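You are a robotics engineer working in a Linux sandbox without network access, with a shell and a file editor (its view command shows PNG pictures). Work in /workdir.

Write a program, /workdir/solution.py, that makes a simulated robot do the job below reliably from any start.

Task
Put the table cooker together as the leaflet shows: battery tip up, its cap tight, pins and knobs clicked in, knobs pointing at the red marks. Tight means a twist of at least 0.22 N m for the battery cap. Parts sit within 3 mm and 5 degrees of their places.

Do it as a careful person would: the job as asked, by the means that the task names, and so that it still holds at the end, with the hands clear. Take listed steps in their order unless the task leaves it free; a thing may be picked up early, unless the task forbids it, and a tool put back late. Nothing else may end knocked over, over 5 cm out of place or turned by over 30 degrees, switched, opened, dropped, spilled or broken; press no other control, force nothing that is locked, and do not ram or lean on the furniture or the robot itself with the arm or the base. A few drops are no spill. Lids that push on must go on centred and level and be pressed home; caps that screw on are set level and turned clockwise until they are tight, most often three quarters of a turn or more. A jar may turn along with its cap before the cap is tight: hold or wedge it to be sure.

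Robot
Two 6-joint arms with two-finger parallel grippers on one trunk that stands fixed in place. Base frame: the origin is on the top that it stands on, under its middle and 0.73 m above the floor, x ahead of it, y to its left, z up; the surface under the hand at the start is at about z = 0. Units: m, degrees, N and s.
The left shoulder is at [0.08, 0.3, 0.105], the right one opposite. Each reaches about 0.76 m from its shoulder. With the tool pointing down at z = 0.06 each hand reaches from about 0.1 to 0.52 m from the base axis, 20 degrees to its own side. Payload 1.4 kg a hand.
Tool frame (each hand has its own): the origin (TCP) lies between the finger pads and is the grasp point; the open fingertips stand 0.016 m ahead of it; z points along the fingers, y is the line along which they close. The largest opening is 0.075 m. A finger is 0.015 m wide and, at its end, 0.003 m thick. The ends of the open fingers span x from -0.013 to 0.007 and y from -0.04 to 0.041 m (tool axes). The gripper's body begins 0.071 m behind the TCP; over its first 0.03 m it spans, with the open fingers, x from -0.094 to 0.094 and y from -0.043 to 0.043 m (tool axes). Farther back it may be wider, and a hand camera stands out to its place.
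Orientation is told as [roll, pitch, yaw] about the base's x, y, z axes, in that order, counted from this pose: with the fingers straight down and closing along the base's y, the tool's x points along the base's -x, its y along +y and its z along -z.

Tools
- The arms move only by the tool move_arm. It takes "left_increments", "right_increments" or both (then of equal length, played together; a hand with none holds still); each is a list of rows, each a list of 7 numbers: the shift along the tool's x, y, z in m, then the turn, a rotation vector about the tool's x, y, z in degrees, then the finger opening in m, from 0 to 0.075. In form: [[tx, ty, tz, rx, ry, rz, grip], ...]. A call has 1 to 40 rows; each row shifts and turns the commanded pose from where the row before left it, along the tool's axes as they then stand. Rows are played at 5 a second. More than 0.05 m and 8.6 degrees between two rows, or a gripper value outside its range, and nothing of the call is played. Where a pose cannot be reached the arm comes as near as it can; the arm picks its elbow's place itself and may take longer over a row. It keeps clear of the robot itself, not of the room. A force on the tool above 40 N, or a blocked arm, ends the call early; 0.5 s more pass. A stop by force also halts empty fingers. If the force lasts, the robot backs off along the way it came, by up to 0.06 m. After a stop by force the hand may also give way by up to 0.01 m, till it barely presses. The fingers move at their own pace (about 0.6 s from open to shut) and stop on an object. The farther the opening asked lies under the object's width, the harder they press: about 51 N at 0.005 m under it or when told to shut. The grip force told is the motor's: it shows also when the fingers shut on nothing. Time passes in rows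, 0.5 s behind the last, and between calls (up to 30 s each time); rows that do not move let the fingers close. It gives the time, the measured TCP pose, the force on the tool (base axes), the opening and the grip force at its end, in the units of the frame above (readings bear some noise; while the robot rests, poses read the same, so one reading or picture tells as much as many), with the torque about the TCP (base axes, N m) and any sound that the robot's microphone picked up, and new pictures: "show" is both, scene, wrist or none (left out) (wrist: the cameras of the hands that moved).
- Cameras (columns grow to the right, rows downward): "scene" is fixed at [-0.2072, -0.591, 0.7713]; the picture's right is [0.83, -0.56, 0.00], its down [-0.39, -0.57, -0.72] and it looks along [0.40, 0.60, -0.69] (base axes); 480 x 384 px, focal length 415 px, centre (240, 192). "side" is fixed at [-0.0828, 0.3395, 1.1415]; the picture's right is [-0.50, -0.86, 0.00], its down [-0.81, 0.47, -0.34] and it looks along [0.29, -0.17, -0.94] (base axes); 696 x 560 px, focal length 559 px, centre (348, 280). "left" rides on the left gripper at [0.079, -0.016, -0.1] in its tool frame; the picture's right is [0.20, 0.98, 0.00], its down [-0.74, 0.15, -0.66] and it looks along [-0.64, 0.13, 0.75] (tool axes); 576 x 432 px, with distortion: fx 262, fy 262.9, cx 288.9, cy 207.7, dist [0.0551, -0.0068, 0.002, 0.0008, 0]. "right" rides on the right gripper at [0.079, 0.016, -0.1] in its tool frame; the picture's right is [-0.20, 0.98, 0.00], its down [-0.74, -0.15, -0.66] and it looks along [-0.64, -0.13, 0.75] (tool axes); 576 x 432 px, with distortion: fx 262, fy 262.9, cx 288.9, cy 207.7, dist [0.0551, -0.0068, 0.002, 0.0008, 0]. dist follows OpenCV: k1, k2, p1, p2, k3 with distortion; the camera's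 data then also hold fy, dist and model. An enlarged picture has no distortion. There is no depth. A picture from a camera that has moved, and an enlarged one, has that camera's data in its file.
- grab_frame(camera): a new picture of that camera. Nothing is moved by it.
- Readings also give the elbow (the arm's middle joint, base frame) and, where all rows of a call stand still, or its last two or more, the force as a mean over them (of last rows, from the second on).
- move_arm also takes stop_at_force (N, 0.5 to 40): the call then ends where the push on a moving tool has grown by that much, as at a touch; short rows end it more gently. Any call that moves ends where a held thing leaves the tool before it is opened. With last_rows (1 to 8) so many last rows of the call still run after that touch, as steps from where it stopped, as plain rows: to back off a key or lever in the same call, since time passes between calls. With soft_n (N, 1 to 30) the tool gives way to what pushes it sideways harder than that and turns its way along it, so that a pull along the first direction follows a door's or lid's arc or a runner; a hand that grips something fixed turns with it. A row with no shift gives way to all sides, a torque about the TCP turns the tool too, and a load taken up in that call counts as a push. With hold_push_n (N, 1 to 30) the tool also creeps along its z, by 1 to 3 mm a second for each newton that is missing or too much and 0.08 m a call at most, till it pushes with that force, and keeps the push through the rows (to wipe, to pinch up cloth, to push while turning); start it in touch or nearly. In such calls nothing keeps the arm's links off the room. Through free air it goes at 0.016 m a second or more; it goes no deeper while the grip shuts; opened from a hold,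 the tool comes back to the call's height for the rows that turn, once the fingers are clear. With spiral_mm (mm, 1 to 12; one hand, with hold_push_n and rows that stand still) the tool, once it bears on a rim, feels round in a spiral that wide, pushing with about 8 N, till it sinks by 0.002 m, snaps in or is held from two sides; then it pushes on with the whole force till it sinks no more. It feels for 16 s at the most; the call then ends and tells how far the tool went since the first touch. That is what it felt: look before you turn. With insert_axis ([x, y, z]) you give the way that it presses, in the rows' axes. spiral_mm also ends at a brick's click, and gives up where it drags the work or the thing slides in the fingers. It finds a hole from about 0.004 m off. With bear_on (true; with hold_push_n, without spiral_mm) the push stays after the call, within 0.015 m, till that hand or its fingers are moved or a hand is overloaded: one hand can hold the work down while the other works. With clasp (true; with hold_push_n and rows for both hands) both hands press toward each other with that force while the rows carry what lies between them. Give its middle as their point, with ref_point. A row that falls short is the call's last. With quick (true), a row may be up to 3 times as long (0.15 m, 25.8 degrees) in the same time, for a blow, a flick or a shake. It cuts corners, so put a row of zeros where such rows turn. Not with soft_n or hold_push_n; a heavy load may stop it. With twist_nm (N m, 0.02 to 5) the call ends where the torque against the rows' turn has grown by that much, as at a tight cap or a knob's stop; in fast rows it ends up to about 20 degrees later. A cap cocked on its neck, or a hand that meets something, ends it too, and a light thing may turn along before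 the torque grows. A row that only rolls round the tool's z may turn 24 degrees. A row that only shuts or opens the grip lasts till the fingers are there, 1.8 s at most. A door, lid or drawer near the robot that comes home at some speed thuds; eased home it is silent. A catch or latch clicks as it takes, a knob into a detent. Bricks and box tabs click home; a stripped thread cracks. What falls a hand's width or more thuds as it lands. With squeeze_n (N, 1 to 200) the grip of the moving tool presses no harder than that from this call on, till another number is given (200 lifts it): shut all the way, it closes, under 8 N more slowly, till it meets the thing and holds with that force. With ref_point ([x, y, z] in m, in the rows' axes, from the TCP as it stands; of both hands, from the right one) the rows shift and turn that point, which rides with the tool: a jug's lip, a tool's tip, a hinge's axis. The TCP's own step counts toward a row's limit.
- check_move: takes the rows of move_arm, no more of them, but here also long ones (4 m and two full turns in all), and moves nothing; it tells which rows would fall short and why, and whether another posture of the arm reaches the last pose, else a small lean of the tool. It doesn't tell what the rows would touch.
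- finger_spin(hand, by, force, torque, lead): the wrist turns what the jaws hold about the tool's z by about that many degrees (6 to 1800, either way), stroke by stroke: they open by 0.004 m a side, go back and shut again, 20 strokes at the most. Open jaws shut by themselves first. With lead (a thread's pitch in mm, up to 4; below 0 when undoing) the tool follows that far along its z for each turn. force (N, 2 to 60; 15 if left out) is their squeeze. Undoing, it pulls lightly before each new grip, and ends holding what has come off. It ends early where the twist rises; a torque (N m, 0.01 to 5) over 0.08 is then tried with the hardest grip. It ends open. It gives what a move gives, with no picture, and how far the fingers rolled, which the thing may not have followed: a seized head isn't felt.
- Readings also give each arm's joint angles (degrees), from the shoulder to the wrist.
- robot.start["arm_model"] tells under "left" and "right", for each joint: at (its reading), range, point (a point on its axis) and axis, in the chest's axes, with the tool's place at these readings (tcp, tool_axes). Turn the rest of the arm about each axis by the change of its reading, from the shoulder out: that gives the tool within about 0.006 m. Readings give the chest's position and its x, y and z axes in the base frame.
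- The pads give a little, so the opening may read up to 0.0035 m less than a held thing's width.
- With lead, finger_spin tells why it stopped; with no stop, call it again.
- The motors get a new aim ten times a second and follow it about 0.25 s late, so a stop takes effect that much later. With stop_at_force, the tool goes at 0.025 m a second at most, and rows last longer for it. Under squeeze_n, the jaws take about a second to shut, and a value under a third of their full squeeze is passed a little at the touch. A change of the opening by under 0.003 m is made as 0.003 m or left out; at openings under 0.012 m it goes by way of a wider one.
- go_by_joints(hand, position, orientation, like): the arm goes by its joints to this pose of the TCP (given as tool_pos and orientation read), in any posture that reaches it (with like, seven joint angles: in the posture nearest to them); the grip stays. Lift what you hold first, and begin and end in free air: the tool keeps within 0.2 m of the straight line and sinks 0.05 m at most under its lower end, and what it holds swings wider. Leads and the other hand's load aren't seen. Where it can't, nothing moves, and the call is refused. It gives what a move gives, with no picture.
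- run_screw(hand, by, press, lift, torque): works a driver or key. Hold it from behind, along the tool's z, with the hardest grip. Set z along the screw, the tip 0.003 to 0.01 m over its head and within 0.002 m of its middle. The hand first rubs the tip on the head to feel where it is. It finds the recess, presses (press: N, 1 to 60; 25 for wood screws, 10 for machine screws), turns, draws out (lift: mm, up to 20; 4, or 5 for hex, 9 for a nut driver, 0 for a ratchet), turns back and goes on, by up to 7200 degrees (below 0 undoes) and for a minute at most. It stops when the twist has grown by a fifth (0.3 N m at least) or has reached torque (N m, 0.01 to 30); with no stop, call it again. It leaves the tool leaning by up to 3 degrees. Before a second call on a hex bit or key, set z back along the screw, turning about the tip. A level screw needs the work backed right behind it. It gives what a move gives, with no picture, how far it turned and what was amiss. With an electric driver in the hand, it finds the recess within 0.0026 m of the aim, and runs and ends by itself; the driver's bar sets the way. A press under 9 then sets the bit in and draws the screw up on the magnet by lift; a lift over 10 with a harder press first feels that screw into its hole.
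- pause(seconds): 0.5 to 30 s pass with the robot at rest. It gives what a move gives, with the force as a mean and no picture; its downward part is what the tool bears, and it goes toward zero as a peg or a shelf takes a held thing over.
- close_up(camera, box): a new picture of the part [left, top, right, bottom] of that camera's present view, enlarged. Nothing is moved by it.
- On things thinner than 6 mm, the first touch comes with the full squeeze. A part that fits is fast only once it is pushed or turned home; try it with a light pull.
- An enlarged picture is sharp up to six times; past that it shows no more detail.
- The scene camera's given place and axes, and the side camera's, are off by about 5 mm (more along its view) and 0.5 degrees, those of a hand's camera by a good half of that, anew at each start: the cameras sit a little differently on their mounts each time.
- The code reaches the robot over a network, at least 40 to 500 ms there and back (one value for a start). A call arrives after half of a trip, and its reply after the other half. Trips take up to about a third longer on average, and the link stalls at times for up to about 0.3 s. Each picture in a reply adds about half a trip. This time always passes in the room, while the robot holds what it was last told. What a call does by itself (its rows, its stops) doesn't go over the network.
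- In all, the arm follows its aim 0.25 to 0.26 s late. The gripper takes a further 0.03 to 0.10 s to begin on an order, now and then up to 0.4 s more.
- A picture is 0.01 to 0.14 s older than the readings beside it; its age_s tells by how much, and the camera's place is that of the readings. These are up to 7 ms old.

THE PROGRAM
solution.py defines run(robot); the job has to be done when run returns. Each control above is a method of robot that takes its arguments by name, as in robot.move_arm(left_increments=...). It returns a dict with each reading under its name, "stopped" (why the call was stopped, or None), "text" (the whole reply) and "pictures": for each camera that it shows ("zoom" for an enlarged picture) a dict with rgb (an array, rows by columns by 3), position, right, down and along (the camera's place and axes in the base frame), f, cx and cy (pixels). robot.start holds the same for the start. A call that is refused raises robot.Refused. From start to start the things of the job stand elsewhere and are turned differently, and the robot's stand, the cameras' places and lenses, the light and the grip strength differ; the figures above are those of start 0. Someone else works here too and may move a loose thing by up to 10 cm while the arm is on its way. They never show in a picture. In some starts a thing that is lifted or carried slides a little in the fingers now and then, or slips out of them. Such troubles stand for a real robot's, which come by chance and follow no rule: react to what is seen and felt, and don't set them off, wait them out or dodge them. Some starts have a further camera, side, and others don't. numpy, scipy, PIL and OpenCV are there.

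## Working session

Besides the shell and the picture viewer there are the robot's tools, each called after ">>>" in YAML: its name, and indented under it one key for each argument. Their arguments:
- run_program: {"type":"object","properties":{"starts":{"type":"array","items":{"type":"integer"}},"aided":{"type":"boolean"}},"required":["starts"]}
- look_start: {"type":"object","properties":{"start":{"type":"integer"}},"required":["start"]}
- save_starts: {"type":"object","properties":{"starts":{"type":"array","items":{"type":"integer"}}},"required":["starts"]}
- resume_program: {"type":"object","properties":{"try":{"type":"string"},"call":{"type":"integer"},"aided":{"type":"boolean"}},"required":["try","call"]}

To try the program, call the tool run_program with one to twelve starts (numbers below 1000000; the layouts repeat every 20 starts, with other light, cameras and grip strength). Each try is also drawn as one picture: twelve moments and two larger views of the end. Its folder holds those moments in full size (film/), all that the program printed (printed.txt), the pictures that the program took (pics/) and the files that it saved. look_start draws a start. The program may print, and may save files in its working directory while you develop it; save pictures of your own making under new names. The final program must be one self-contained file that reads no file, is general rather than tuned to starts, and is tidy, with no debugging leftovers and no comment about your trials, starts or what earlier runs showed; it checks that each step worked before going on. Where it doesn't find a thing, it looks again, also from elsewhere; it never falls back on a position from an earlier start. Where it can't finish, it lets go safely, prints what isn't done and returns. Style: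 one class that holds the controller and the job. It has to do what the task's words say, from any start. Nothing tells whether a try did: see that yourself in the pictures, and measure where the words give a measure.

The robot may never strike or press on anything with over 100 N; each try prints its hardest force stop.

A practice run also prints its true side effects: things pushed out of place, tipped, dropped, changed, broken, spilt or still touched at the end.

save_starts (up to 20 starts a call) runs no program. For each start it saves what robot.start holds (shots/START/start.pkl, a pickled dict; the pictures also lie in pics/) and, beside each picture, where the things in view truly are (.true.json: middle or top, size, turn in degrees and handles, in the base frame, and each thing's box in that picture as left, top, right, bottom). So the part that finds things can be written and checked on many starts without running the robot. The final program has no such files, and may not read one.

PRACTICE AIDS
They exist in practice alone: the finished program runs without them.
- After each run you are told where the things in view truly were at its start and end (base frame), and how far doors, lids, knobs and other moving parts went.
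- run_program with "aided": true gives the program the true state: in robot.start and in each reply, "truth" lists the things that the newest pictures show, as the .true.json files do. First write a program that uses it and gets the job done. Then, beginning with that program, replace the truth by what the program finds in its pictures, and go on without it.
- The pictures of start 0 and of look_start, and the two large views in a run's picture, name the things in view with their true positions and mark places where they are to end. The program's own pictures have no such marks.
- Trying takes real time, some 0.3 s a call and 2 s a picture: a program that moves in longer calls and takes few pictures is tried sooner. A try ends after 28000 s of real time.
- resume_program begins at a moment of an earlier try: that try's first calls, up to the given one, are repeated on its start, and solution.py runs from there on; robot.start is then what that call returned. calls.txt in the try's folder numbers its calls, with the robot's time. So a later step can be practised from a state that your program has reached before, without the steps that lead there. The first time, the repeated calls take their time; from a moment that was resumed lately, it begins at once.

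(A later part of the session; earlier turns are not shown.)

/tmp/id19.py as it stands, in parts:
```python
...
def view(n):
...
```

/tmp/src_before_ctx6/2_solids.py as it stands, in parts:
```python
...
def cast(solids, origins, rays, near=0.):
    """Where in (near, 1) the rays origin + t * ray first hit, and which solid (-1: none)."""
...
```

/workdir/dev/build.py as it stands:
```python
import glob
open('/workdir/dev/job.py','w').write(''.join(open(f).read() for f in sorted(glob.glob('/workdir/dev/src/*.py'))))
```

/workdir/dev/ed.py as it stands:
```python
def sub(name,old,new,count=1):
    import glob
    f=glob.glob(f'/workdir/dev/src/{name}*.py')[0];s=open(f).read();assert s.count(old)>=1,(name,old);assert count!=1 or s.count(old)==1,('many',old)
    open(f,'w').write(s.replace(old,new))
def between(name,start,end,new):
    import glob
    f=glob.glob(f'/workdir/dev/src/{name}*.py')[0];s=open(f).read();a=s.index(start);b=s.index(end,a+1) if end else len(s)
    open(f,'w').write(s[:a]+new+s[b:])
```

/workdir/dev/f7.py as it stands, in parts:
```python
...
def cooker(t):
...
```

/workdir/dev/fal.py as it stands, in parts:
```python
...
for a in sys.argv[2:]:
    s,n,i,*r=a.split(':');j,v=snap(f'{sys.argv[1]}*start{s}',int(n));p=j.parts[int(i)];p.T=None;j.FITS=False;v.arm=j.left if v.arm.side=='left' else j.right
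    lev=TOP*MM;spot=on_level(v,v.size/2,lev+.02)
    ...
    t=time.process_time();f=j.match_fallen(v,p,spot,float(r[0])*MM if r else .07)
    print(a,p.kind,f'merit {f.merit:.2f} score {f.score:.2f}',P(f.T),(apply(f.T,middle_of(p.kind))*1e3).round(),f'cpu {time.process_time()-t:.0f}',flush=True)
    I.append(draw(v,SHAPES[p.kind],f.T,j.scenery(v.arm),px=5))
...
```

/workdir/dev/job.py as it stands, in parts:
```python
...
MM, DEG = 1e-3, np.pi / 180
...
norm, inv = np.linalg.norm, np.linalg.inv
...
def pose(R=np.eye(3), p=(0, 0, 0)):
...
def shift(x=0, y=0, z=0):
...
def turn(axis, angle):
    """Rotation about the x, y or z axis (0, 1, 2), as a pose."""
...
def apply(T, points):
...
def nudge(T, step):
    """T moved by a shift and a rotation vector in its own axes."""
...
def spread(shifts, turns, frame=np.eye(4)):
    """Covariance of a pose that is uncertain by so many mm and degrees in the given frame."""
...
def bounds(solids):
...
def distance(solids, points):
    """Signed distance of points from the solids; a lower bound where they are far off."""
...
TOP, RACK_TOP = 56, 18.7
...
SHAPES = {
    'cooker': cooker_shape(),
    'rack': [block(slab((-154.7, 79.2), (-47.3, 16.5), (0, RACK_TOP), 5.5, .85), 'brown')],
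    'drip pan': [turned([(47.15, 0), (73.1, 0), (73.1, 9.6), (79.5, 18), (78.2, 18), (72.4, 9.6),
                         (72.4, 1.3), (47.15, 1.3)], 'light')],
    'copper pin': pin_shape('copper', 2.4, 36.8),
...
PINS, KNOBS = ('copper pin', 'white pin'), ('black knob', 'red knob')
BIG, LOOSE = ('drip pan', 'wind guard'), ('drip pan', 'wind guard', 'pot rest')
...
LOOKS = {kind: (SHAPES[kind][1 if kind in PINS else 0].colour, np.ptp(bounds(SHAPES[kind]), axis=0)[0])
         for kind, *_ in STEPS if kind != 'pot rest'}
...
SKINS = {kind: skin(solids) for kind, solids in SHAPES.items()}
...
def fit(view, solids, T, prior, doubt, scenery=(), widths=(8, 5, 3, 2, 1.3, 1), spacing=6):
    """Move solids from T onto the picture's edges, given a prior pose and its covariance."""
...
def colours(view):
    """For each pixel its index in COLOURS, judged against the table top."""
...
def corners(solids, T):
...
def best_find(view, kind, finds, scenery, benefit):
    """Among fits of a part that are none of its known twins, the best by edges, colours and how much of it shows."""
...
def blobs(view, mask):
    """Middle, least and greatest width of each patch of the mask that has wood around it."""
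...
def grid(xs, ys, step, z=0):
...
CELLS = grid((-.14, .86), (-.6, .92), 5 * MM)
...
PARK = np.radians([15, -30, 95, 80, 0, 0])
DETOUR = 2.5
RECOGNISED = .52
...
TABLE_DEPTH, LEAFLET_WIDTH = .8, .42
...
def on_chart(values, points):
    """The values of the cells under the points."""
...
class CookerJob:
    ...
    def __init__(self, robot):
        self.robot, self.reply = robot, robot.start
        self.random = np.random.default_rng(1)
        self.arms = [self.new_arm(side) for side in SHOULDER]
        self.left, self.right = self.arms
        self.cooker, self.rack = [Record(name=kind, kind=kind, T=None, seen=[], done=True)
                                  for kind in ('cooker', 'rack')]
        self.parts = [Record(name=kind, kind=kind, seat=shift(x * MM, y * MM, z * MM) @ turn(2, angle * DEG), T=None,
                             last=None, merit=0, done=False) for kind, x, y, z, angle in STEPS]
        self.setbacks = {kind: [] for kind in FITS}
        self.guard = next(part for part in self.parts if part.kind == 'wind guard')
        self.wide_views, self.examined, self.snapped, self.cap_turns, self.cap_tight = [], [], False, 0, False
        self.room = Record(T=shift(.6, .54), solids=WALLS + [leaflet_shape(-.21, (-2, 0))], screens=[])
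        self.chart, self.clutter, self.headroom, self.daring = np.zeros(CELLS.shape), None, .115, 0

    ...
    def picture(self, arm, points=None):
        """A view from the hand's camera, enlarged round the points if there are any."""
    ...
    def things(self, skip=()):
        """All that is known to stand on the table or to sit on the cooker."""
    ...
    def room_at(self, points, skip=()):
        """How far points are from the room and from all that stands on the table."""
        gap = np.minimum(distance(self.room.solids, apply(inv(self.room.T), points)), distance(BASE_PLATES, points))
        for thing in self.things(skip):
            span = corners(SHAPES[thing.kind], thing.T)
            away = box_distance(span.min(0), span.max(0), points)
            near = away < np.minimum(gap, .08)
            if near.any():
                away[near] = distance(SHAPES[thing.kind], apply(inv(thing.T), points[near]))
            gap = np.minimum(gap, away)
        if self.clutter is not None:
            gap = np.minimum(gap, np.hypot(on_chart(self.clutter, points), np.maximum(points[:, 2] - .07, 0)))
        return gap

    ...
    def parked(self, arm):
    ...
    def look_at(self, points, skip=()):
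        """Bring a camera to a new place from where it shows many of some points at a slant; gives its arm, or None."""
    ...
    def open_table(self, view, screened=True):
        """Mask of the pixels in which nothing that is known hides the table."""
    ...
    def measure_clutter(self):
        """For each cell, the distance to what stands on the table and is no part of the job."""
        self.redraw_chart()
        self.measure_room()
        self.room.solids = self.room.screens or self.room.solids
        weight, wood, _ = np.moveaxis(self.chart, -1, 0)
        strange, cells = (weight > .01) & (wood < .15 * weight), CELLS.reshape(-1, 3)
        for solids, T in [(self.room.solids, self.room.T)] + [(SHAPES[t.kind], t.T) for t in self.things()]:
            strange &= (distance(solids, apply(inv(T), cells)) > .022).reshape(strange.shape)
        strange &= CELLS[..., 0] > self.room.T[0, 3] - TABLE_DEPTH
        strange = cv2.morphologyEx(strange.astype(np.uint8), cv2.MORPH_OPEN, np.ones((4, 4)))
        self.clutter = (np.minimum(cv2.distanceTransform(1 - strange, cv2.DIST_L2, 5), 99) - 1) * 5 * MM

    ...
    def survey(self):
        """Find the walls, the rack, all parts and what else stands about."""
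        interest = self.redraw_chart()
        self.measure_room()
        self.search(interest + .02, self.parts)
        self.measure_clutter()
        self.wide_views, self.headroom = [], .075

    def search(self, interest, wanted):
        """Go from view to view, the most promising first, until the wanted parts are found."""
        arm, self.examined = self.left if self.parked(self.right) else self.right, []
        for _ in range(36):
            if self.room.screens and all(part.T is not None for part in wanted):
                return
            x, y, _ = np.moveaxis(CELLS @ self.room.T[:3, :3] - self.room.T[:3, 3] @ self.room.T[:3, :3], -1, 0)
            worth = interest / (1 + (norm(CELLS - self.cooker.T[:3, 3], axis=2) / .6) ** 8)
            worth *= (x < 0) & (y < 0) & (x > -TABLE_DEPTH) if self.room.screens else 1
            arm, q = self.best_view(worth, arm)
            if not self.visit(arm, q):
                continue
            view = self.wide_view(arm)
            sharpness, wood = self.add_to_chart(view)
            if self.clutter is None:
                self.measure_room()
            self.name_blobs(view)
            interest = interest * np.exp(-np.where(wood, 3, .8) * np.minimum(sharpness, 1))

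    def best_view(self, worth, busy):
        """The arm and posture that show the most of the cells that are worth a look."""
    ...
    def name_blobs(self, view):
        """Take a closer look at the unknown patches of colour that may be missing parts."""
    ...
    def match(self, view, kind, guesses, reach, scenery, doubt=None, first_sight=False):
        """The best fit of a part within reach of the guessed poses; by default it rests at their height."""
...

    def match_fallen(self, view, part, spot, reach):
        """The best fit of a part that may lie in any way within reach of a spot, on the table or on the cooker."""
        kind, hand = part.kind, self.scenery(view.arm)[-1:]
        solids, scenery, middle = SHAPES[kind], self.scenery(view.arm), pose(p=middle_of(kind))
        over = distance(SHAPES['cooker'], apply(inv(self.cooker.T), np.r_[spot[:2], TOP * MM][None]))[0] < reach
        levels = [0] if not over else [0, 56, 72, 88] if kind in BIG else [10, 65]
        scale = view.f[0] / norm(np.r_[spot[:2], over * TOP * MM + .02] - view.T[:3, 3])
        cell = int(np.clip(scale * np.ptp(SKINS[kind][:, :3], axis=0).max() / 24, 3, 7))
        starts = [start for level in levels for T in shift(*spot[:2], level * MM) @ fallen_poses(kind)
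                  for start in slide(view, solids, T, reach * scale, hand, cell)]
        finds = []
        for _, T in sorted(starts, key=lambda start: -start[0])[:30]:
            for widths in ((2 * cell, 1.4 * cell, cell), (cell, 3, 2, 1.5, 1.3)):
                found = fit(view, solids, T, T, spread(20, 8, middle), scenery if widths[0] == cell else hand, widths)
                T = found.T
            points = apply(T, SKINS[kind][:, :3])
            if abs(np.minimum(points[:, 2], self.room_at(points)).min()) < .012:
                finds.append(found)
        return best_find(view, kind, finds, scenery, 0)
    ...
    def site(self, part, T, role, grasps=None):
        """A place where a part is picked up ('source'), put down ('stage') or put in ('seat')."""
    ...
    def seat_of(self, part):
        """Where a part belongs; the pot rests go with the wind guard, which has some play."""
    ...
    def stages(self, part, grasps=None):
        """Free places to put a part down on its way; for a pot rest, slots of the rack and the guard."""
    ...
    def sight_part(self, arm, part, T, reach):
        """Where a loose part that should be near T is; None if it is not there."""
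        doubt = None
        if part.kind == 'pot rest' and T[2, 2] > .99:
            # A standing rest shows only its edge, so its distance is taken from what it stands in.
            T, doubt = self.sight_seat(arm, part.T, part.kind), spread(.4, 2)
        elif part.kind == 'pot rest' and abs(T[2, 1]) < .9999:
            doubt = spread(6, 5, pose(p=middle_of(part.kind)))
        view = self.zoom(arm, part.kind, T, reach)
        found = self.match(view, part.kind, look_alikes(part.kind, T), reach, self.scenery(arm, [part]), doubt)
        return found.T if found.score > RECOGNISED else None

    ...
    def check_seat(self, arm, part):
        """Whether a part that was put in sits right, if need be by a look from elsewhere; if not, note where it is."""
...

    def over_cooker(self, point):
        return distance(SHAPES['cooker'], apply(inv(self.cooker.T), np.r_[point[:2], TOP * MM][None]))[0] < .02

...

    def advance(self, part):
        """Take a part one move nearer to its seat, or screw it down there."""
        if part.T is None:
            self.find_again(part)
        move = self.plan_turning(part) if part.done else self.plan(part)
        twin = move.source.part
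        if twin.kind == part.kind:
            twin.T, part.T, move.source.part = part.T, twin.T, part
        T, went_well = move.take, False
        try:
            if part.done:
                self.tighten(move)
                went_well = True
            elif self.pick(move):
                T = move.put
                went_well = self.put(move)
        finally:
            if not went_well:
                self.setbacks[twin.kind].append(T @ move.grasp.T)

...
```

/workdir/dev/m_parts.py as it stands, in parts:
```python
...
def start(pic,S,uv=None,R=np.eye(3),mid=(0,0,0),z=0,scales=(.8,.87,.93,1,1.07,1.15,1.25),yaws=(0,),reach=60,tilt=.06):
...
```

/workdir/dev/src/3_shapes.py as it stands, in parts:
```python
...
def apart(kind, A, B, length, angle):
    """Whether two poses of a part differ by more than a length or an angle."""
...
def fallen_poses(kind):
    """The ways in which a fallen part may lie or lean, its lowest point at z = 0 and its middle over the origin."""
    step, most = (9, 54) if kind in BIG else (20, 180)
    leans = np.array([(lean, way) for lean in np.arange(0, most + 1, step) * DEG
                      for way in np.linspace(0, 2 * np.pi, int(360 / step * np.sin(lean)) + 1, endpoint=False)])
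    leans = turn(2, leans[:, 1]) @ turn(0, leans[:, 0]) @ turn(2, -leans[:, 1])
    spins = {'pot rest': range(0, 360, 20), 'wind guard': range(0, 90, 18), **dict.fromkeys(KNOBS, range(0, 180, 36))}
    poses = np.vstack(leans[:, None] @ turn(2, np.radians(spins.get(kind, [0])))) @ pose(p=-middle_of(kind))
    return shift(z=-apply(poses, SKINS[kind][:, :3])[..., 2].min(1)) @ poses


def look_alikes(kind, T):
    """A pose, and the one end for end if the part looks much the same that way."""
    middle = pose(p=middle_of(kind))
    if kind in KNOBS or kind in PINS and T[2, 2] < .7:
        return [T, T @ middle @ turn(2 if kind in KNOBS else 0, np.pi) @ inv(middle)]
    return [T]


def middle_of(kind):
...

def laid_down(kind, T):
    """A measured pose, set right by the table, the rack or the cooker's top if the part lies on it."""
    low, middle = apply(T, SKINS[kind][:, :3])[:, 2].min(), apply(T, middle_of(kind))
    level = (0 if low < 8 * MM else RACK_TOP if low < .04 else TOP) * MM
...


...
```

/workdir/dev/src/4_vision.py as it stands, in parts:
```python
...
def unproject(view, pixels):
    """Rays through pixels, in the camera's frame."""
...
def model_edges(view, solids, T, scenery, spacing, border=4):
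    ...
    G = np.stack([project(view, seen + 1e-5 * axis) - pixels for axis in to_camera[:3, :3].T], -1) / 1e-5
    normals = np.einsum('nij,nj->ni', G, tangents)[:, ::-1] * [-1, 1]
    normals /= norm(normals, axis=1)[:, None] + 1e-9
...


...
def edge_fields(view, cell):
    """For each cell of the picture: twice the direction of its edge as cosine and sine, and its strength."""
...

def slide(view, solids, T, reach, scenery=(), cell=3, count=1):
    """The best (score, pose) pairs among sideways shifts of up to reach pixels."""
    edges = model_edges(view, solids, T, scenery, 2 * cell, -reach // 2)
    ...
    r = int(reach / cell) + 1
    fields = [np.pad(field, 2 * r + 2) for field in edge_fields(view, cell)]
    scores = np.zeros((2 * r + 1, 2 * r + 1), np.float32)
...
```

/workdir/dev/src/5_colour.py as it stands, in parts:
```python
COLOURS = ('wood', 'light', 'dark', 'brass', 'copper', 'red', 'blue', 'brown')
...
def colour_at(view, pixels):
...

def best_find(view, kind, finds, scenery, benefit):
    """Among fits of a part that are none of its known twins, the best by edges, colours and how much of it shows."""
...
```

View /tmp/a.png

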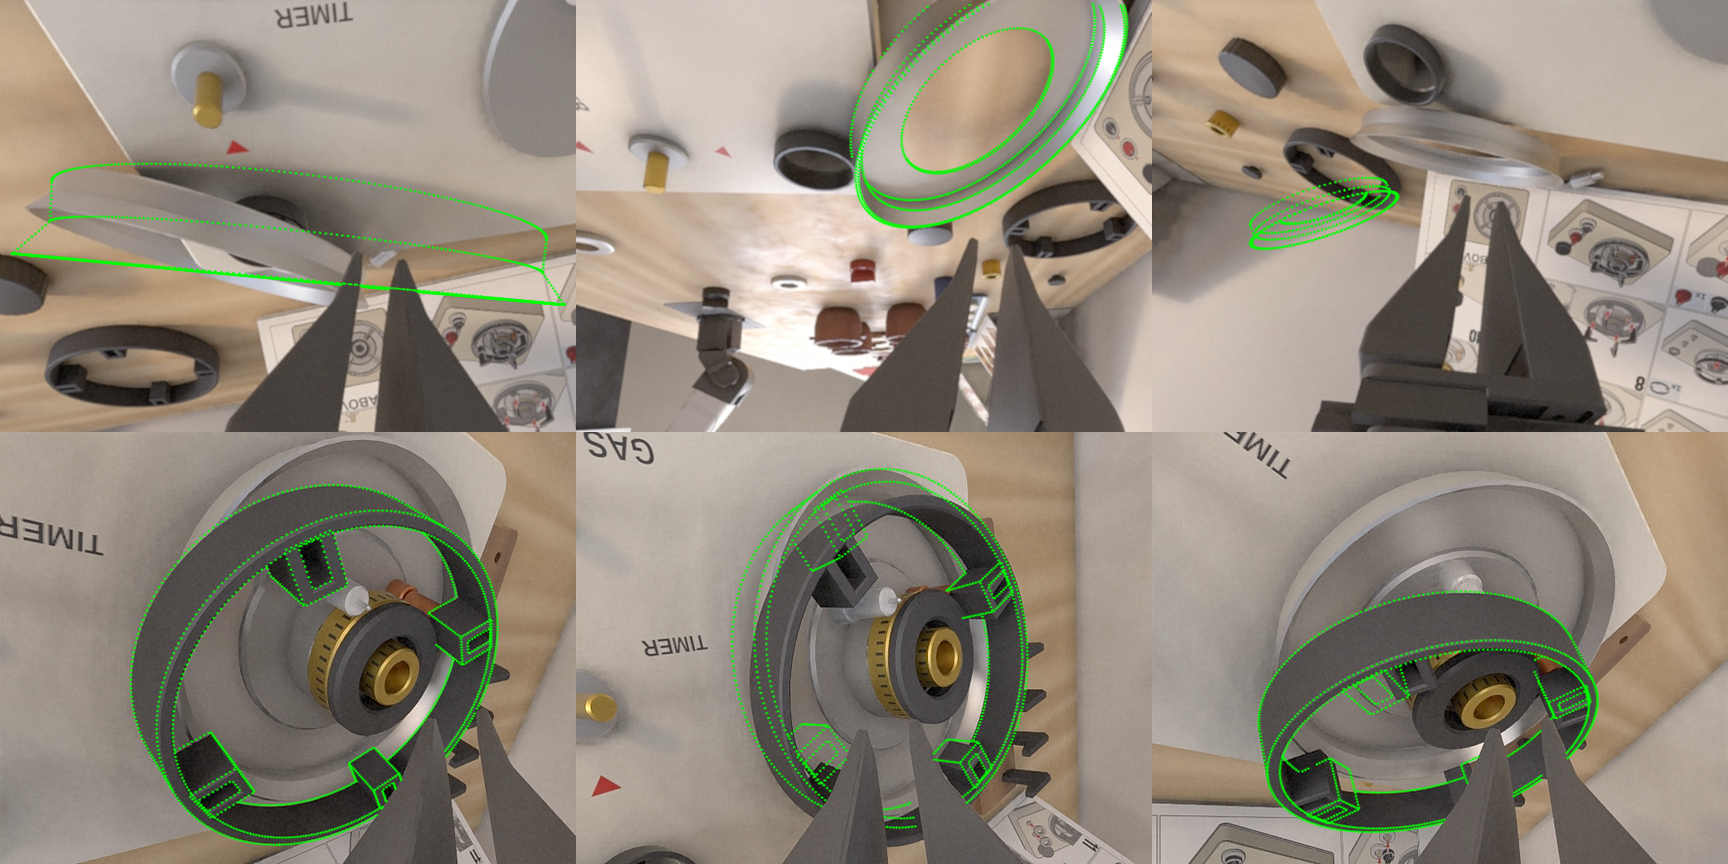

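```bash
cd /workdir/dev; python - <<'EOF'
from ed import *
between('8',"        starts = [start for level in levels",None,'''        guesses, finds = np.vstack([shift(*spot[:2], level * MM) @ fallen_poses(kind) for level in levels]), []
        for reach, count in ((reach, 24), (.025, 8), (.025, 8), (.025, 8)):
            starts = [start for T in guesses for start in slide(view, solids, T, reach * scale, hand, cell)]
            for _, T in sorted(starts, key=lambda start: -start[0])[:count]:
                T = fit(view, solids, T, T, spread(20, 8, middle), hand, (2 * cell, 1.4 * cell, cell), 10).T
                finds.append(fit(view, solids, T, T, spread(20, 8, middle), scenery, (cell, 3, 2, 1.3)))
            best = np.array([found.T for found in sorted(finds, key=lambda f: -f.score * f.share ** .35)[:3]])
            steps = self.random.normal(size=(len(best) * 40, 6)) * [.012, .012, .012, .1, .1, .25]
            guesses = nudge(np.repeat(best.reshape(-1, 4, 4), 40, 0) @ middle, steps) @ inv(middle) if finds else []
        return best_find(view, kind, [found for found in finds if self.is_borne(kind, found.T)], scenery, 0)

    def is_borne(self, kind, T):
        """Whether a part at T would about touch the table or a thing, and neither float nor be sunk in it."""
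        points = apply(T, SKINS[kind][:, :3])
        return abs(np.minimum(points[:, 2], self.room_at(points)).min()) < .012
''')
EOF
python build.py; python fal.py 023 106:167:0:140:400:230 106:330:0:140 106:495:0:140:400:230 118:658:8 118:822:8 118:986:8 103:651:12:50 112:253:9 112:277:9 112:297:9 110:228:9 110:283:10; sed -n 527,556p ../runs/023_start114/log.txt | cut -c1-150 | tail -9; ls ../runs/023_start114/snap | tail -30 | tr '\n' ' '
```

```text
106:167:0:140:400:230 drip pan merit 0.31 score 0.45 [338.8 244.3 95.3 yaw 20.0 tilt 37.0] [344. 242. 103.] cpu 7
106:330:0:140 drip pan merit 0.58 score 0.78 [457.1 218.6 31.5 yaw 38.9 tilt 26.5] [461. 219.  40.] cpu 8
106:495:0:140:400:230 drip pan merit 0.35 score 0.52 [437.6 246.6 43.5 yaw 0.0 tilt 30.7] [442. 246.  51.] cpu 7
118:658:8 wind guard merit 0.78 score 0.79 [348.1 149.7 83.6 yaw 31.2 tilt 9.5] [349. 148.  94.] cpu 22
118:822:8 wind guard merit 0.00 score 0.00 [0.0 0.0 0.0 yaw 0.0 tilt 0.0] [ 0.  0. 11.] cpu 18
118:986:8 wind guard merit 0.31 score 0.58 [428.0 153.3 71.7 yaw -17.9 tilt 36.4] [434. 156.  81.] cpu 20
103:651:12:50 pot rest merit 0.57 score 0.64 [211.7 153.9 79.5 yaw 71.8 tilt 67.7] [190. 172.  89.] cpu 16
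112:253:9 pot rest merit 0.19 score 0.59 [414.9 294.1 110.4 yaw -84.7 tilt 131.4] [437. 288.  91.] cpu 7
112:277:9 pot rest merit 0.33 score 0.39 [406.2 391.4 3.5 yaw -95.5 tilt 52.8] [387. 397.  25.] cpu 8
112:297:9 pot rest merit 0.15 score 0.30 [395.7 357.2 9.3 yaw 112.5 tilt 56.3] [382. 343.  31.] cpu 8
110:228:9 pot rest merit 0.15 score 0.48 [496.2 367.9 32.6 yaw -143.2 tilt 105.0] [501. 339.  31.] cpu 7
110:283:10 pot rest merit 0.29 score 0.58 [406.7 308.9 3.0 yaw -133.5 tilt 67.3] [388. 326.  19.] cpu 7
 563  > recover  
 565   grip 12.0 12.0 0.0
 566  > advance battery 
 566   > search_cooker battery 
 566   > search arr(200, 304) (battery) 
 571    match battery v571 merit 0.00 score 0.00
 571    match crown v571 merit 0.00 score 0.00
 576    match battery v576 merit 0.13 score 0.27
 576    match crown v576 merit 0.05 score 0.28
1183.pkl 1194.pkl 1197.pkl 1211.pkl 1212.pkl 1216.pkl 1219.pkl 1223.pkl 1227.pkl 1228.pkl 1231.pkl 1232.pkl 1240.pkl 1241.pkl 1245.pkl 1246.pkl 1249.pkl 1262.pkl 1263.pkl 1264.pkl 1268.pkl 1269.pkl 1272.pkl 1276.pkl 1280.pkl 1281.pkl 1284.pkl 1285.pkl 1299.pkl 1300.pkl 
```

View /tmp/a.png

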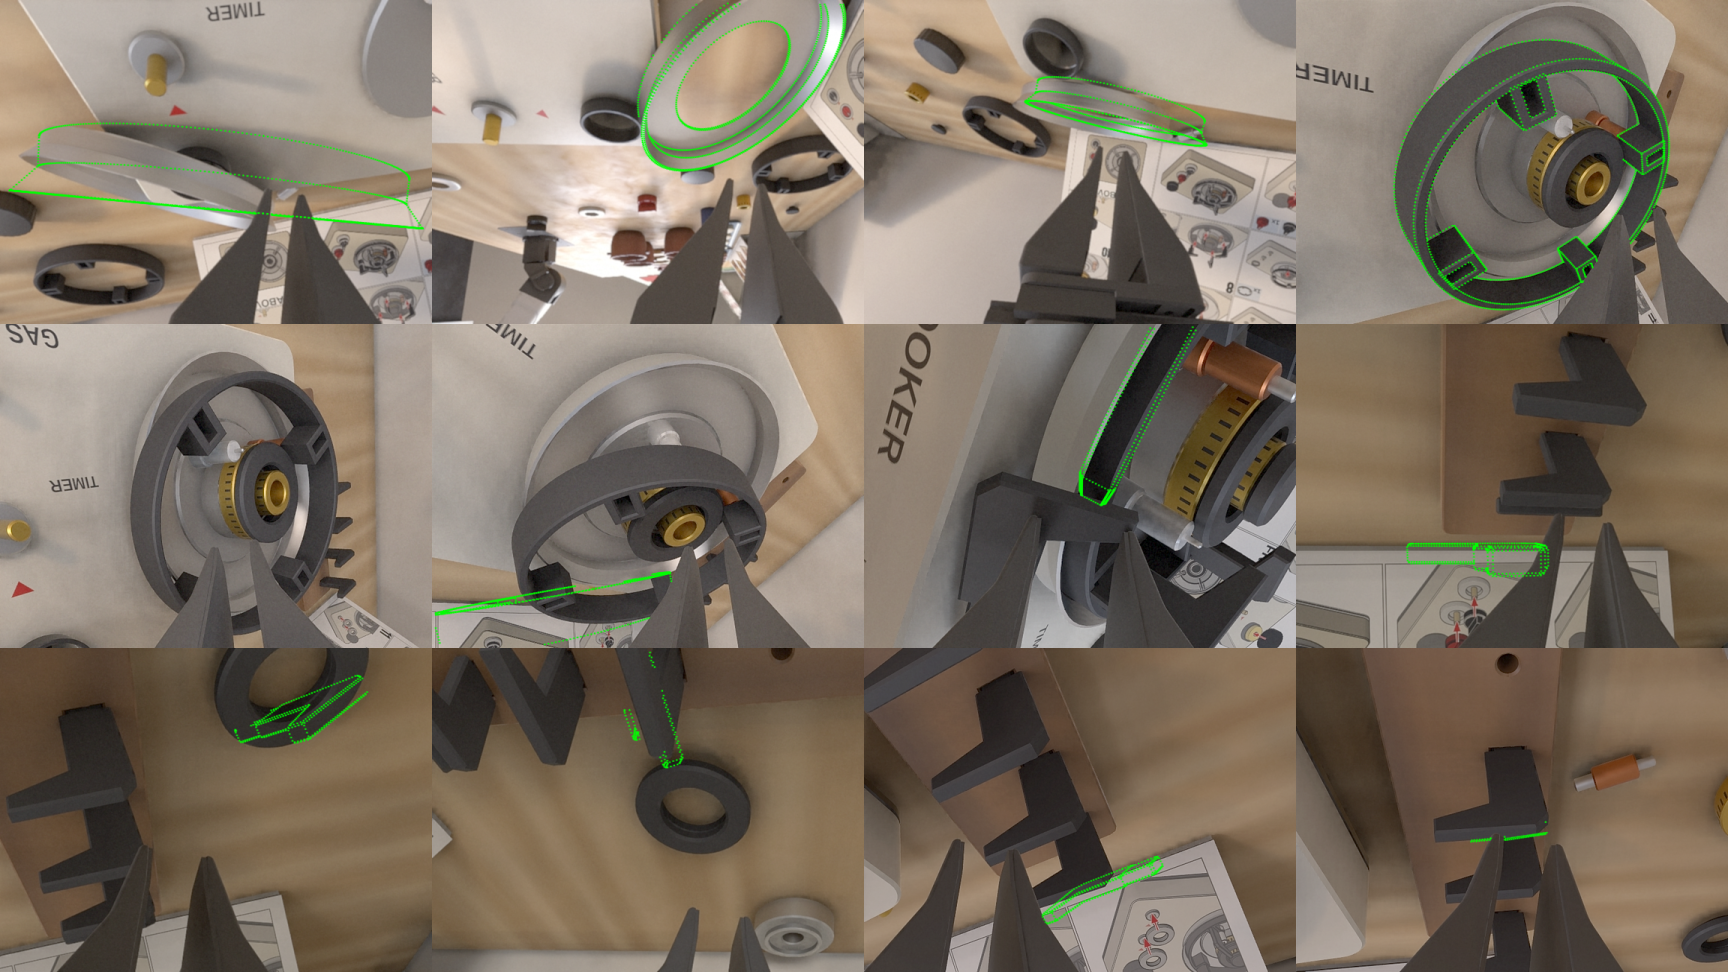

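```bash
cd /workdir/dev; sed -n 4,35p src/5_colour.py; sed -n 122,144p src/2_solids.py; python - <<'EOF'
from ed import *
sub('4',"""    normals = np.einsum('nij,nj->ni', G, tangents)""","""    share *= len(np.unique((pixels // spacing) @ [1, 1e4])) / max(len(pixels), 1)
    normals = np.einsum('nij,nj->ni', G, tangents)""")
sub('4','''def slide(view, solids, T, reach, scenery=(), cell=3, count=1):
    """The best (score, pose) pairs among sideways shifts of up to reach pixels."""''','''def slide(view, solids, T, reach, scenery=(), cell=3, count=1, weights=1):
    """The best (score, pose) pairs among sideways shifts of up to reach pixels; the cells may have weights."""''')
sub('4',"np.pad(field, 2 * r + 2)","np.pad(field * weights, 2 * r + 2)")
sub('4',"""and their share of all.\"\"\"""","""and what share shows.\"\"\"""")
sub('5',"def best_find(",'''def unexplained(view, solids, scenery, cell):
    """Weights for the cells of a picture: high near colours of the solids, less where the scenery accounts for them."""
    wanted = [COLOURS.index(s.colour) for s in solids if s.colour]
    shape = edge_fields(view, cell)[0].shape
    pixels = (np.indices(shape)[::-1].reshape(2, -1).T + .5) * cell
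    eye, ends = view.T[:3, 3], apply(view.T, 2 * unproject(view, pixels))
    nearest, known = np.ones(len(ends)), np.zeros(len(ends), bool)
    for S, U in scenery:
        depth, which = cast(S, apply(inv(U), eye), (ends - eye) @ U[:3, :3])
        alike = np.array([COLOURS.index(s.colour or 'dark') in wanted for s in S])[which]
        known, nearest = np.where(depth < nearest, alike, known), np.minimum(depth, nearest)
    coloured, known = [mask.reshape(shape).astype(np.float32) for mask in (np.isin(colour_at(view, pixels), wanted), known)]
    weights = coloured * (1 - .6 * cv2.dilate(known, np.ones((3, 3))))
    return np.maximum(cv2.dilate(cv2.morphologyEx(weights, cv2.MORPH_OPEN, np.ones((2, 2))), np.ones((5, 5))), .15)


def best_find(''')
between('8',"        guesses, finds = np.vstack([shift(*spot","    def is_borne",'''        guesses, finds = np.vstack([shift(*spot[:2], level * MM) @ fallen_poses(kind) for level in levels]), []
        weights = unexplained(view, solids, scenery, cell)
        for reach, count in ((reach, 24), (.025, 8), (.025, 8), (.025, 8)):
            starts = [start for T in guesses for start in slide(view, solids, T, reach * scale, hand, cell, 1, weights)]
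            for _, T in sorted(starts, key=lambda start: -start[0])[:count]:
                T = fit(view, solids, T, T, spread(20, 8, middle), hand, (2 * cell, 1.4 * cell, cell), 10).T
                finds.append(fit(view, solids, T, T, spread(20, 8, middle), scenery, (cell, 3, 2, 1.3)))
            best = best_find(view, kind, finds, scenery, 0)
            steps = self.random.normal(size=(120, 6)) * [.012, .012, .012, .1, .1, .25]
            guesses = nudge(best.T @ middle, steps) @ inv(middle)
        return best_find(view, kind, [found for found in finds if self.is_borne(kind, found.T)], scenery, 0)

''')
EOF
python build.py; python fal.py 023 106:167:0:140:400:230 106:330:0:140 106:495:0:140:400:230 118:658:8 118:822:8 118:986:8 103:539:12 103:547:12 112:253:9 112:277:9 114:571:13  114:576:13
```

```text
def shades(view):
    """Brightness, redness and blueness of each pixel."""
    tones = np.log(cv2.GaussianBlur(view.rgb.astype(np.float32), (0, 0), 1) + 4)
    return np.stack([tones.mean(2), tones[..., 0] - tones[..., 1], tones[..., 2] - tones[..., 1]], -1)


def wood_shade(views):
    """The shade of the table top as one camera shows it."""
    S = np.vstack([shades(view)[::4, ::4].reshape(-1, 3) for view in views])
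    return np.median(S[(S[:, 0] > 3.8) & (abs(S[:, 1] - .3) < .18) & (abs(S[:, 2] + .5) < .28)], 0)


def colours(view):
    """For each pixel its index in COLOURS, judged against the table top."""
    if view.labels is None:
        bright, red, blue = np.moveaxis(shades(view) - view.wood, -1, 0)
        warm = red + .55 * blue
        wood = ((abs(blue) < .12) & (abs(warm) < .06) & (bright > -.8)).astype(np.float32)
        window = (int(.35 * view.f[0]) | 1,) * 2
        bright = bright - cv2.blur(bright * wood, window) / (cv2.blur(wood, window) + .003)
        view.labels = np.select(
            [(warm > .3) & (blue > -.6 * warm + .2), (warm > .15) & (red > .22), (blue < -.3) & (warm < -.1),
             blue > .6, (bright < -.35) & (blue > .14), blue > .16, warm > .055],
            [5, 4, 3, 6, 2, 1, 7]).astype(np.uint8)
    return view.labels


def colour_at(view, pixels):
    u, v = np.moveaxis(np.clip(pixels, 0, view.size - 1).astype(int), -1, 0)
    return colours(view)[v, u]


def cast(solids, origins, rays, near=0.):
    """Where in (near, 1) the rays origin + t * ray first hit, and which solid (-1: none)."""
    origins, near = np.broadcast_to(origins, rays.shape), np.broadcast_to(near, len(rays))
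    best, which = np.ones(len(rays)), np.full(len(rays), -1)
    for k, s in enumerate(solids):
        a, b = (s.low - 1e-6 - origins) / rays, (s.high + 1e-6 - origins) / rays
        i = np.flatnonzero(np.maximum(np.minimum(a, b).max(1), near)
                           < np.minimum(np.maximum(a, b).min(1), best))
        if not len(i):
            continue
        if s.profile is None:
            slope = rays[i] @ s.planes[:, :3].T
            t = -(origins[i] @ s.planes[:, :3].T + s.planes[:, 3]) / slope
            enter = np.maximum(np.where(slope < 0, t, -np.inf).max(1), near[i])
            t = np.where(enter < np.where(slope >= 0, t, np.inf).min(1) - 1e-5, enter, np.inf)
        else:
            t = profile_hits(s.profile, origins[i] - s.at, rays[i])
            t = np.where(t > near[i, None], t, np.inf).min(1)
        i, t = i[t < best[i]], t[t < best[i]]
        best[i], which[i] = t, k
    return best, which


106:167:0:140:400:230 drip pan merit 0.59 score 0.78 [388.7 191.8 42.2 yaw -29.0 tilt 34.8] [392. 188.  50.] cpu 9
106:330:0:140 drip pan merit 0.61 score 0.79 [457.1 218.5 31.4 yaw 37.9 tilt 26.5] [461. 218.  39.] cpu 10
106:495:0:140:400:230 drip pan merit 0.34 score 0.58 [395.1 288.9 82.7 yaw 23.9 tilt 34.9] [400. 288.  90.] cpu 10
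118:658:8 wind guard merit 0.76 score 0.79 [348.1 149.7 83.6 yaw 31.2 tilt 9.5] [349. 148.  94.] cpu 27
118:822:8 wind guard merit 0.78 score 0.80 [344.8 150.9 83.0 yaw 31.5 tilt 9.5] [346. 149.  94.] cpu 25
118:986:8 wind guard merit 0.66 score 0.73 [363.2 167.8 82.4 yaw 54.3 tilt 9.7] [365. 167.  93.] cpu 25
103:539:12 pot rest merit 0.55 score 0.59 [212.8 181.8 60.9 yaw -61.9 tilt 18.6] [217. 165.  85.] cpu 15
103:547:12 pot rest merit 0.47 score 0.63 [262.0 109.1 98.9 yaw 6.8 tilt 158.3] [275. 101.  74.] cpu 14
112:253:9 pot rest merit 0.49 score 0.69 [439.9 349.4 13.5 yaw 116.2 tilt 51.5] [425. 337.  36.] cpu 10
112:277:9 pot rest merit 0.39 score 0.48 [419.1 435.3 -8.8 yaw 144.1 tilt 58.4] [400. 420.   7.] cpu 10
114:571:13 battery merit 0.62 score 0.83 [453.1 -350.9 12.2 yaw 57.0 tilt 88.3] [ 426. -336.   13.] cpu 6
114:576:13 battery merit 0.71 score 0.78 [457.1 -353.9 13.2 yaw 61.1 tilt 89.8] [ 430. -339.   13.] cpu 6
```

View /tmp/a.png

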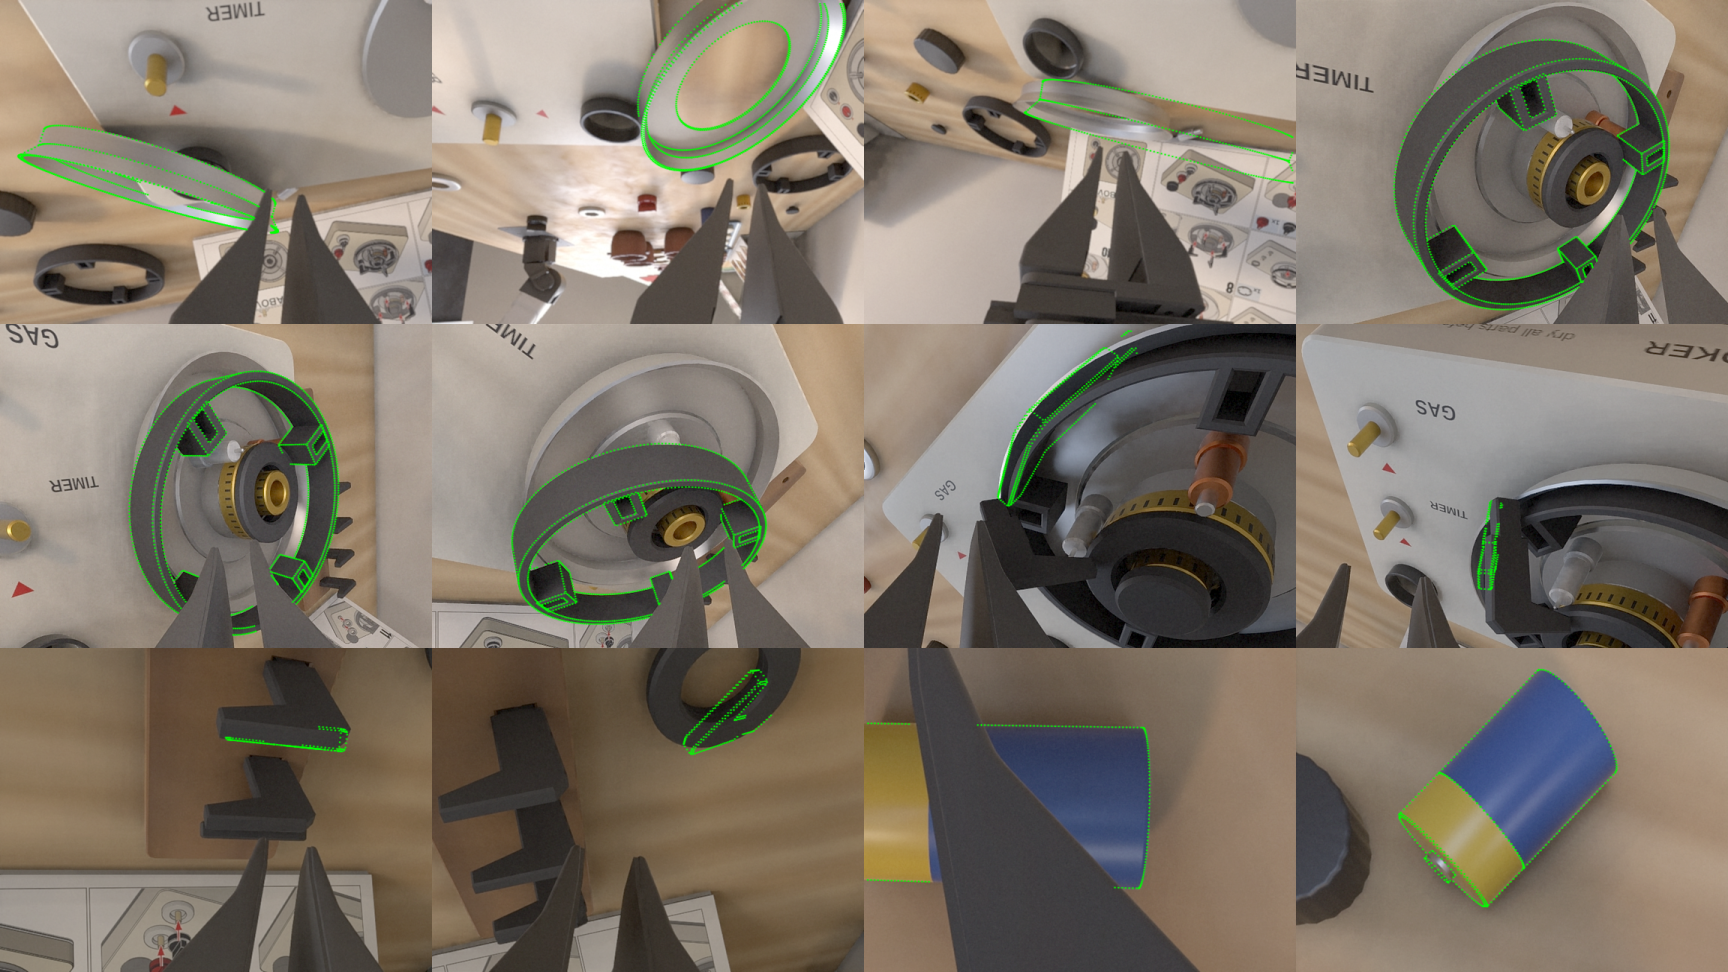

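```bash
cd /workdir/dev; python - <<'EOF'
from ed import *
sub('3',"step, most = (9, 54) if kind in BIG else (20, 180)","step, most = (9, 54) if kind in BIG else (20, 180 if kind in (*PINS, 'pot rest') else 100)")
sub('3',"def laid_down(kind, T):",'''def size_of(kind):
    return np.ptp(bounds(SHAPES[kind]), axis=0).max()


def laid_down(kind, T):''')
between('8',"    def match_fallen(self",None,'''
    # ------------------------------------------------------------ finding a lost part

    def find_again(self, part):
        """Look for a part that is not where it was, first round its last place, then farther and farther off."""
        last = (self.cooker.T if part.last is None else part.last)[:3, 3]
        self.headroom, self.hints = HIGH_HEADROOM, []
        for radius, count in ((0, 2), (.06, 4), (.11, 8), (.4, 25)):
            for point in last + radius * turn(2, np.linspace(0, 2 * np.pi, 6)[:5 if radius else 2])[:, :3, 0]:
                if part.T is None and (not radius or self.over_cooker(point, .02)):
                    self.search_round(part, point)
            self.search(np.exp(-norm((CELLS - last)[..., :2], axis=2) / (.06 + radius)) + 1e-3, [part], count)
        self.headroom = HEADROOM
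        if part.T is None:
            raise LookupError(f'the {part.name} is nowhere to be seen')

    def over_cooker(self, point, margin):
        return distance(SHAPES['cooker'], apply(inv(self.cooker.T), np.r_[point[:2], TOP * MM][None]))[0] < margin

    def search_round(self, part, point):
        """Look for a lost part round a point, whether it is in a seat or has fallen."""
        kind, spot = part.kind, np.r_[point[:2], .08 if self.over_cooker(point, .02) else .02]
        cloud = spot + grid((-.05, .051), (-.05, .051), .02).reshape(-1, 3)
        if not (arm := self.look_at(cloud * (1 + (kind in BIG)) - spot * (kind in BIG))):
            return
        view = self.picture(arm, np.vstack([cloud + side * size_of(kind) / 2 for side in (*np.eye(3), *-np.eye(3))]))
        seats = [site.T for site in self.stages(part)] if kind == 'pot rest' else [self.seat_of(part)]
        if seats := [T for T in seats if norm((T[:3, 3] - spot)[:2]) < .06]:
            found = self.match(view, kind, seats, .012, self.scenery(arm), spread(4, 3), True)
            part.T = next((T for T in seats if found.merit > .58 and not apart(kind, T, found.T, .012, 6 * DEG)), None)
        if part.T is None:
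            self.match_fallen(view, part, spot, .07 + .3 * size_of(kind))

    def search_patches(self, view, part):
        """Take a closer look at the unknown patches of a lost part's colour."""
        size, colour = size_of(part.kind), COLOURS.index(LOOKS.get(part.kind, ['dark'])[0])
        for blob in blobs(view, self.open_table(view) & (colours(view) == colour)):
            if (part.T is None and .4 * size < blob.length < 1.5 * size + .03 and blob.width > 4 * MM
                    and on_chart(self.clutter, blob.centre[None])[0] > 0):
                box = blob.centre + (.7 * size + .02) * np.vstack([np.eye(3), -np.eye(3)])
                self.match_fallen(self.picture(view.arm, box), part, blob.centre, .02 + .4 * size)

    def match_fallen(self, view, part, spot, reach):
        """Fit a lost part in any pose within reach of a spot; a fair fit counts once an earlier view agrees."""
        kind, scenery = part.kind, self.scenery(view.arm)
        solids, hand, middle = SHAPES[kind], scenery[-1:], pose(p=middle_of(kind))
        over = self.over_cooker(spot, reach)
        levels = [0] if not over else [0, 56, 72, 88] if kind in BIG else [10, 65]
        scale = view.f[0] / norm(np.r_[spot[:2], over * TOP * MM + .02] - view.T[:3, 3])
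        cell = int(np.clip(scale * size_of(kind) / 24, 3, 7))
        guesses, finds = np.vstack([shift(*spot[:2], level * MM) @ fallen_poses(kind) for level in levels]), []
        weights = unexplained(view, solids, scenery, cell)
        for reach, count in ((reach, 24), (.025, 8), (.025, 8), (.025, 8)):
            starts = [start for T in guesses if not edge_on(kind, T, view.T[:3, 3])
                      for start in slide(view, solids, T, reach * scale, hand, cell, 1, weights)]
            for _, T in sorted(starts, key=lambda start: -start[0])[:count]:
                T = fit(view, solids, T, T, spread(20, 8, middle), hand, (2 * cell, 1.4 * cell, cell), 10).T
                finds.append(fit(view, solids, T, T, spread(20, 8, middle), scenery, (cell, 3, 2, 1.3)))
            finds = [found for found in finds if found.share > .3 and not edge_on(kind, found.T, view.T[:3, 3])]
            steps = self.random.normal(size=(120, 6)) * [.012, .012, .012, .1, .1, .25]
            guesses = nudge(best_find(view, kind, finds, scenery, 0).T @ middle, steps) @ inv(middle)
        found = best_find(view, kind, [found for found in finds if self.is_borne(kind, found.T)], scenery, 0)
        if found.merit > .5:
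            place = (found.T @ middle)[:3, 3]
            if found.merit > .68 or any(norm(place - hint) < .012 for hint in self.hints):
                part.T = laid_down(kind, found.T)
            self.hints.append(place)
        return found

    def is_borne(self, kind, T):
        """Whether a part at T would about touch the table or a thing, and neither float nor be sunk in it."""
        points = apply(T, SKINS[kind][:, :3])
        return abs(np.minimum(points[:, 2], self.room_at(points)).min()) < .012

''')
sub('3',"def look_alikes(kind, T):",'''def edge_on(kind, T, eye):
    """Whether a part is a pot rest that shows the eye little more than its edge."""
    ray = apply(inv(T), eye) - middle_of(kind)
    return kind == 'pot rest' and abs(ray[1]) < .35 * norm(ray)


def look_alikes(kind, T):''')
sub('8','''    def search(self, interest, wanted):
        """Go from view to view, the most promising first, until the wanted parts are found."""''','''    def search(self, interest, wanted, count):
        """Go through so many views, the most promising first, until the wanted parts are found."""''')
sub('8',"for _ in range(36):","for _ in range(count):")
sub('8',"self.search(interest + .02, self.parts)","self.search(interest + .02, self.parts, 36)")
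sub('8',"self.wide_views, self.headroom = [], .075","self.wide_views, self.headroom = [], HEADROOM")
sub('8',"""            self.name_blobs(view)
""","""            self.name_blobs(view)
            if self.clutter is not None:
                self.search_patches(view, *wanted)
""")
sub('6',"None, .115, 0","None, HIGH_HEADROOM, 0")
sub('6',"DETOUR = 2.5","HEADROOM, HIGH_HEADROOM = .075, .115\nDETOUR = 2.5")
between('9b',"    def over_cooker(self","    def advance(self","")
sub('9b',"""            self.find_again(part)
        move =""","""            self.find_again(part)
            seat = self.seat_of(part)
            if part.kind not in PINS + KNOBS and not apart(part.kind, seat, part.T, MM, DEG):
                part.done = self.check_seat(self.left if self.parked(self.right) else self.right, part)
                return
        move =""")
sub('9b',"""        elif part.kind == 'pot rest' and abs(T[2, 1]) < .9999:
""","""        elif part.kind not in PINS and abs(T[2, 1 if part.kind == 'pot rest' else 2]) < .9999:
""")
# 8
sub('8',"""        strange &= CELLS[..., 0] > self.room.T[0, 3] - TABLE_DEPTH
""","""        # Beyond the outermost part, whatever was not seen to be bare may hold another job's things.
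        outermost = min(corners(SHAPES[thing.kind], thing.T)[:, 1].min() for thing in self.things())
        strange |= ((CELLS[..., 1] < outermost - .025) & (wood < .6 * weight + 1e-4)
                    & (norm((CELLS - self.right.root[:3, 3])[..., :2], axis=2) > .17))
        strange &= CELLS[..., 0] > self.room.T[0, 3] - TABLE_DEPTH
""")
sub('6',"np.maximum(points[:, 2] - .07, 0)","np.maximum(points[:, 2] - .1, 0)")
s=open('fal.py').read().replace("p.T=None;","p.T=None;j.hints=[];").replace("score {f.score:.2f}'","score {f.score:.2f} share {getattr(f,\"share\",0):.2f}'");open('fal.py','w').write(s)
EOF
python build.py; python fal.py 023 106:167:0:140:400:230 118:986:8 103:539:12 103:547:12 103:651:12 112:253:9 112:277:9 112:261:9 112:285:9 110:228:9 110:283:10 110:356:11
```

```text
106:167:0:140:400:230 drip pan merit 0.59 score 0.78 share 0.36 [388.7 191.8 42.2 yaw -29.0 tilt 34.8] [392. 188.  50.] cpu 7
118:986:8 wind guard merit 0.66 score 0.73 share 0.50 [363.2 167.8 82.4 yaw 54.3 tilt 9.7] [365. 167.  93.] cpu 22
103:539:12 pot rest merit 0.48 score 0.51 share 0.57 [253.3 137.7 93.9 yaw 125.3 tilt 64.1] [231. 156.  98.] cpu 8
103:547:12 pot rest merit 0.57 score 0.60 share 0.61 [231.5 108.5 76.8 yaw 125.3 tilt 47.2] [243. 128.  95.] cpu 11
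103:651:12 pot rest merit 0.76 score 0.81 share 0.47 [215.9 91.1 64.4 yaw 12.9 tilt 87.0] [213. 119.  73.] cpu 14
112:253:9 pot rest merit 0.45 score 0.54 share 0.36 [435.3 306.3 16.5 yaw -131.6 tilt 48.2] [415. 315.  36.] cpu 7
112:277:9 pot rest merit 0.00 score 0.00 share 0.00 [0.0 0.0 0.0 yaw 0.0 tilt 0.0] [ 9.  0. 28.] cpu 5
112:261:9 pot rest merit 0.45 score 0.50 share 0.40 [448.2 326.6 5.3 yaw -72.3 tilt 3.1] [449. 318.  34.] cpu 6
112:285:9 pot rest merit 0.51 score 0.58 share 0.54 [477.1 326.2 28.7 yaw -103.4 tilt 49.9] [455. 312.  42.] cpu 7
110:228:9 pot rest merit 0.50 score 0.61 share 0.39 [452.8 340.3 14.3 yaw -91.3 tilt 5.2] [450. 331.  42.] cpu 8
110:283:10 pot rest merit 0.00 score 0.00 share 0.00 [0.0 0.0 0.0 yaw 0.0 tilt 0.0] [ 9.  0. 28.] cpu 4
110:356:11 pot rest merit 0.70 score 0.75 share 0.46 [347.9 343.5 4.3 yaw -86.9 tilt 5.1] [346. 333.  32.] cpu 10
```

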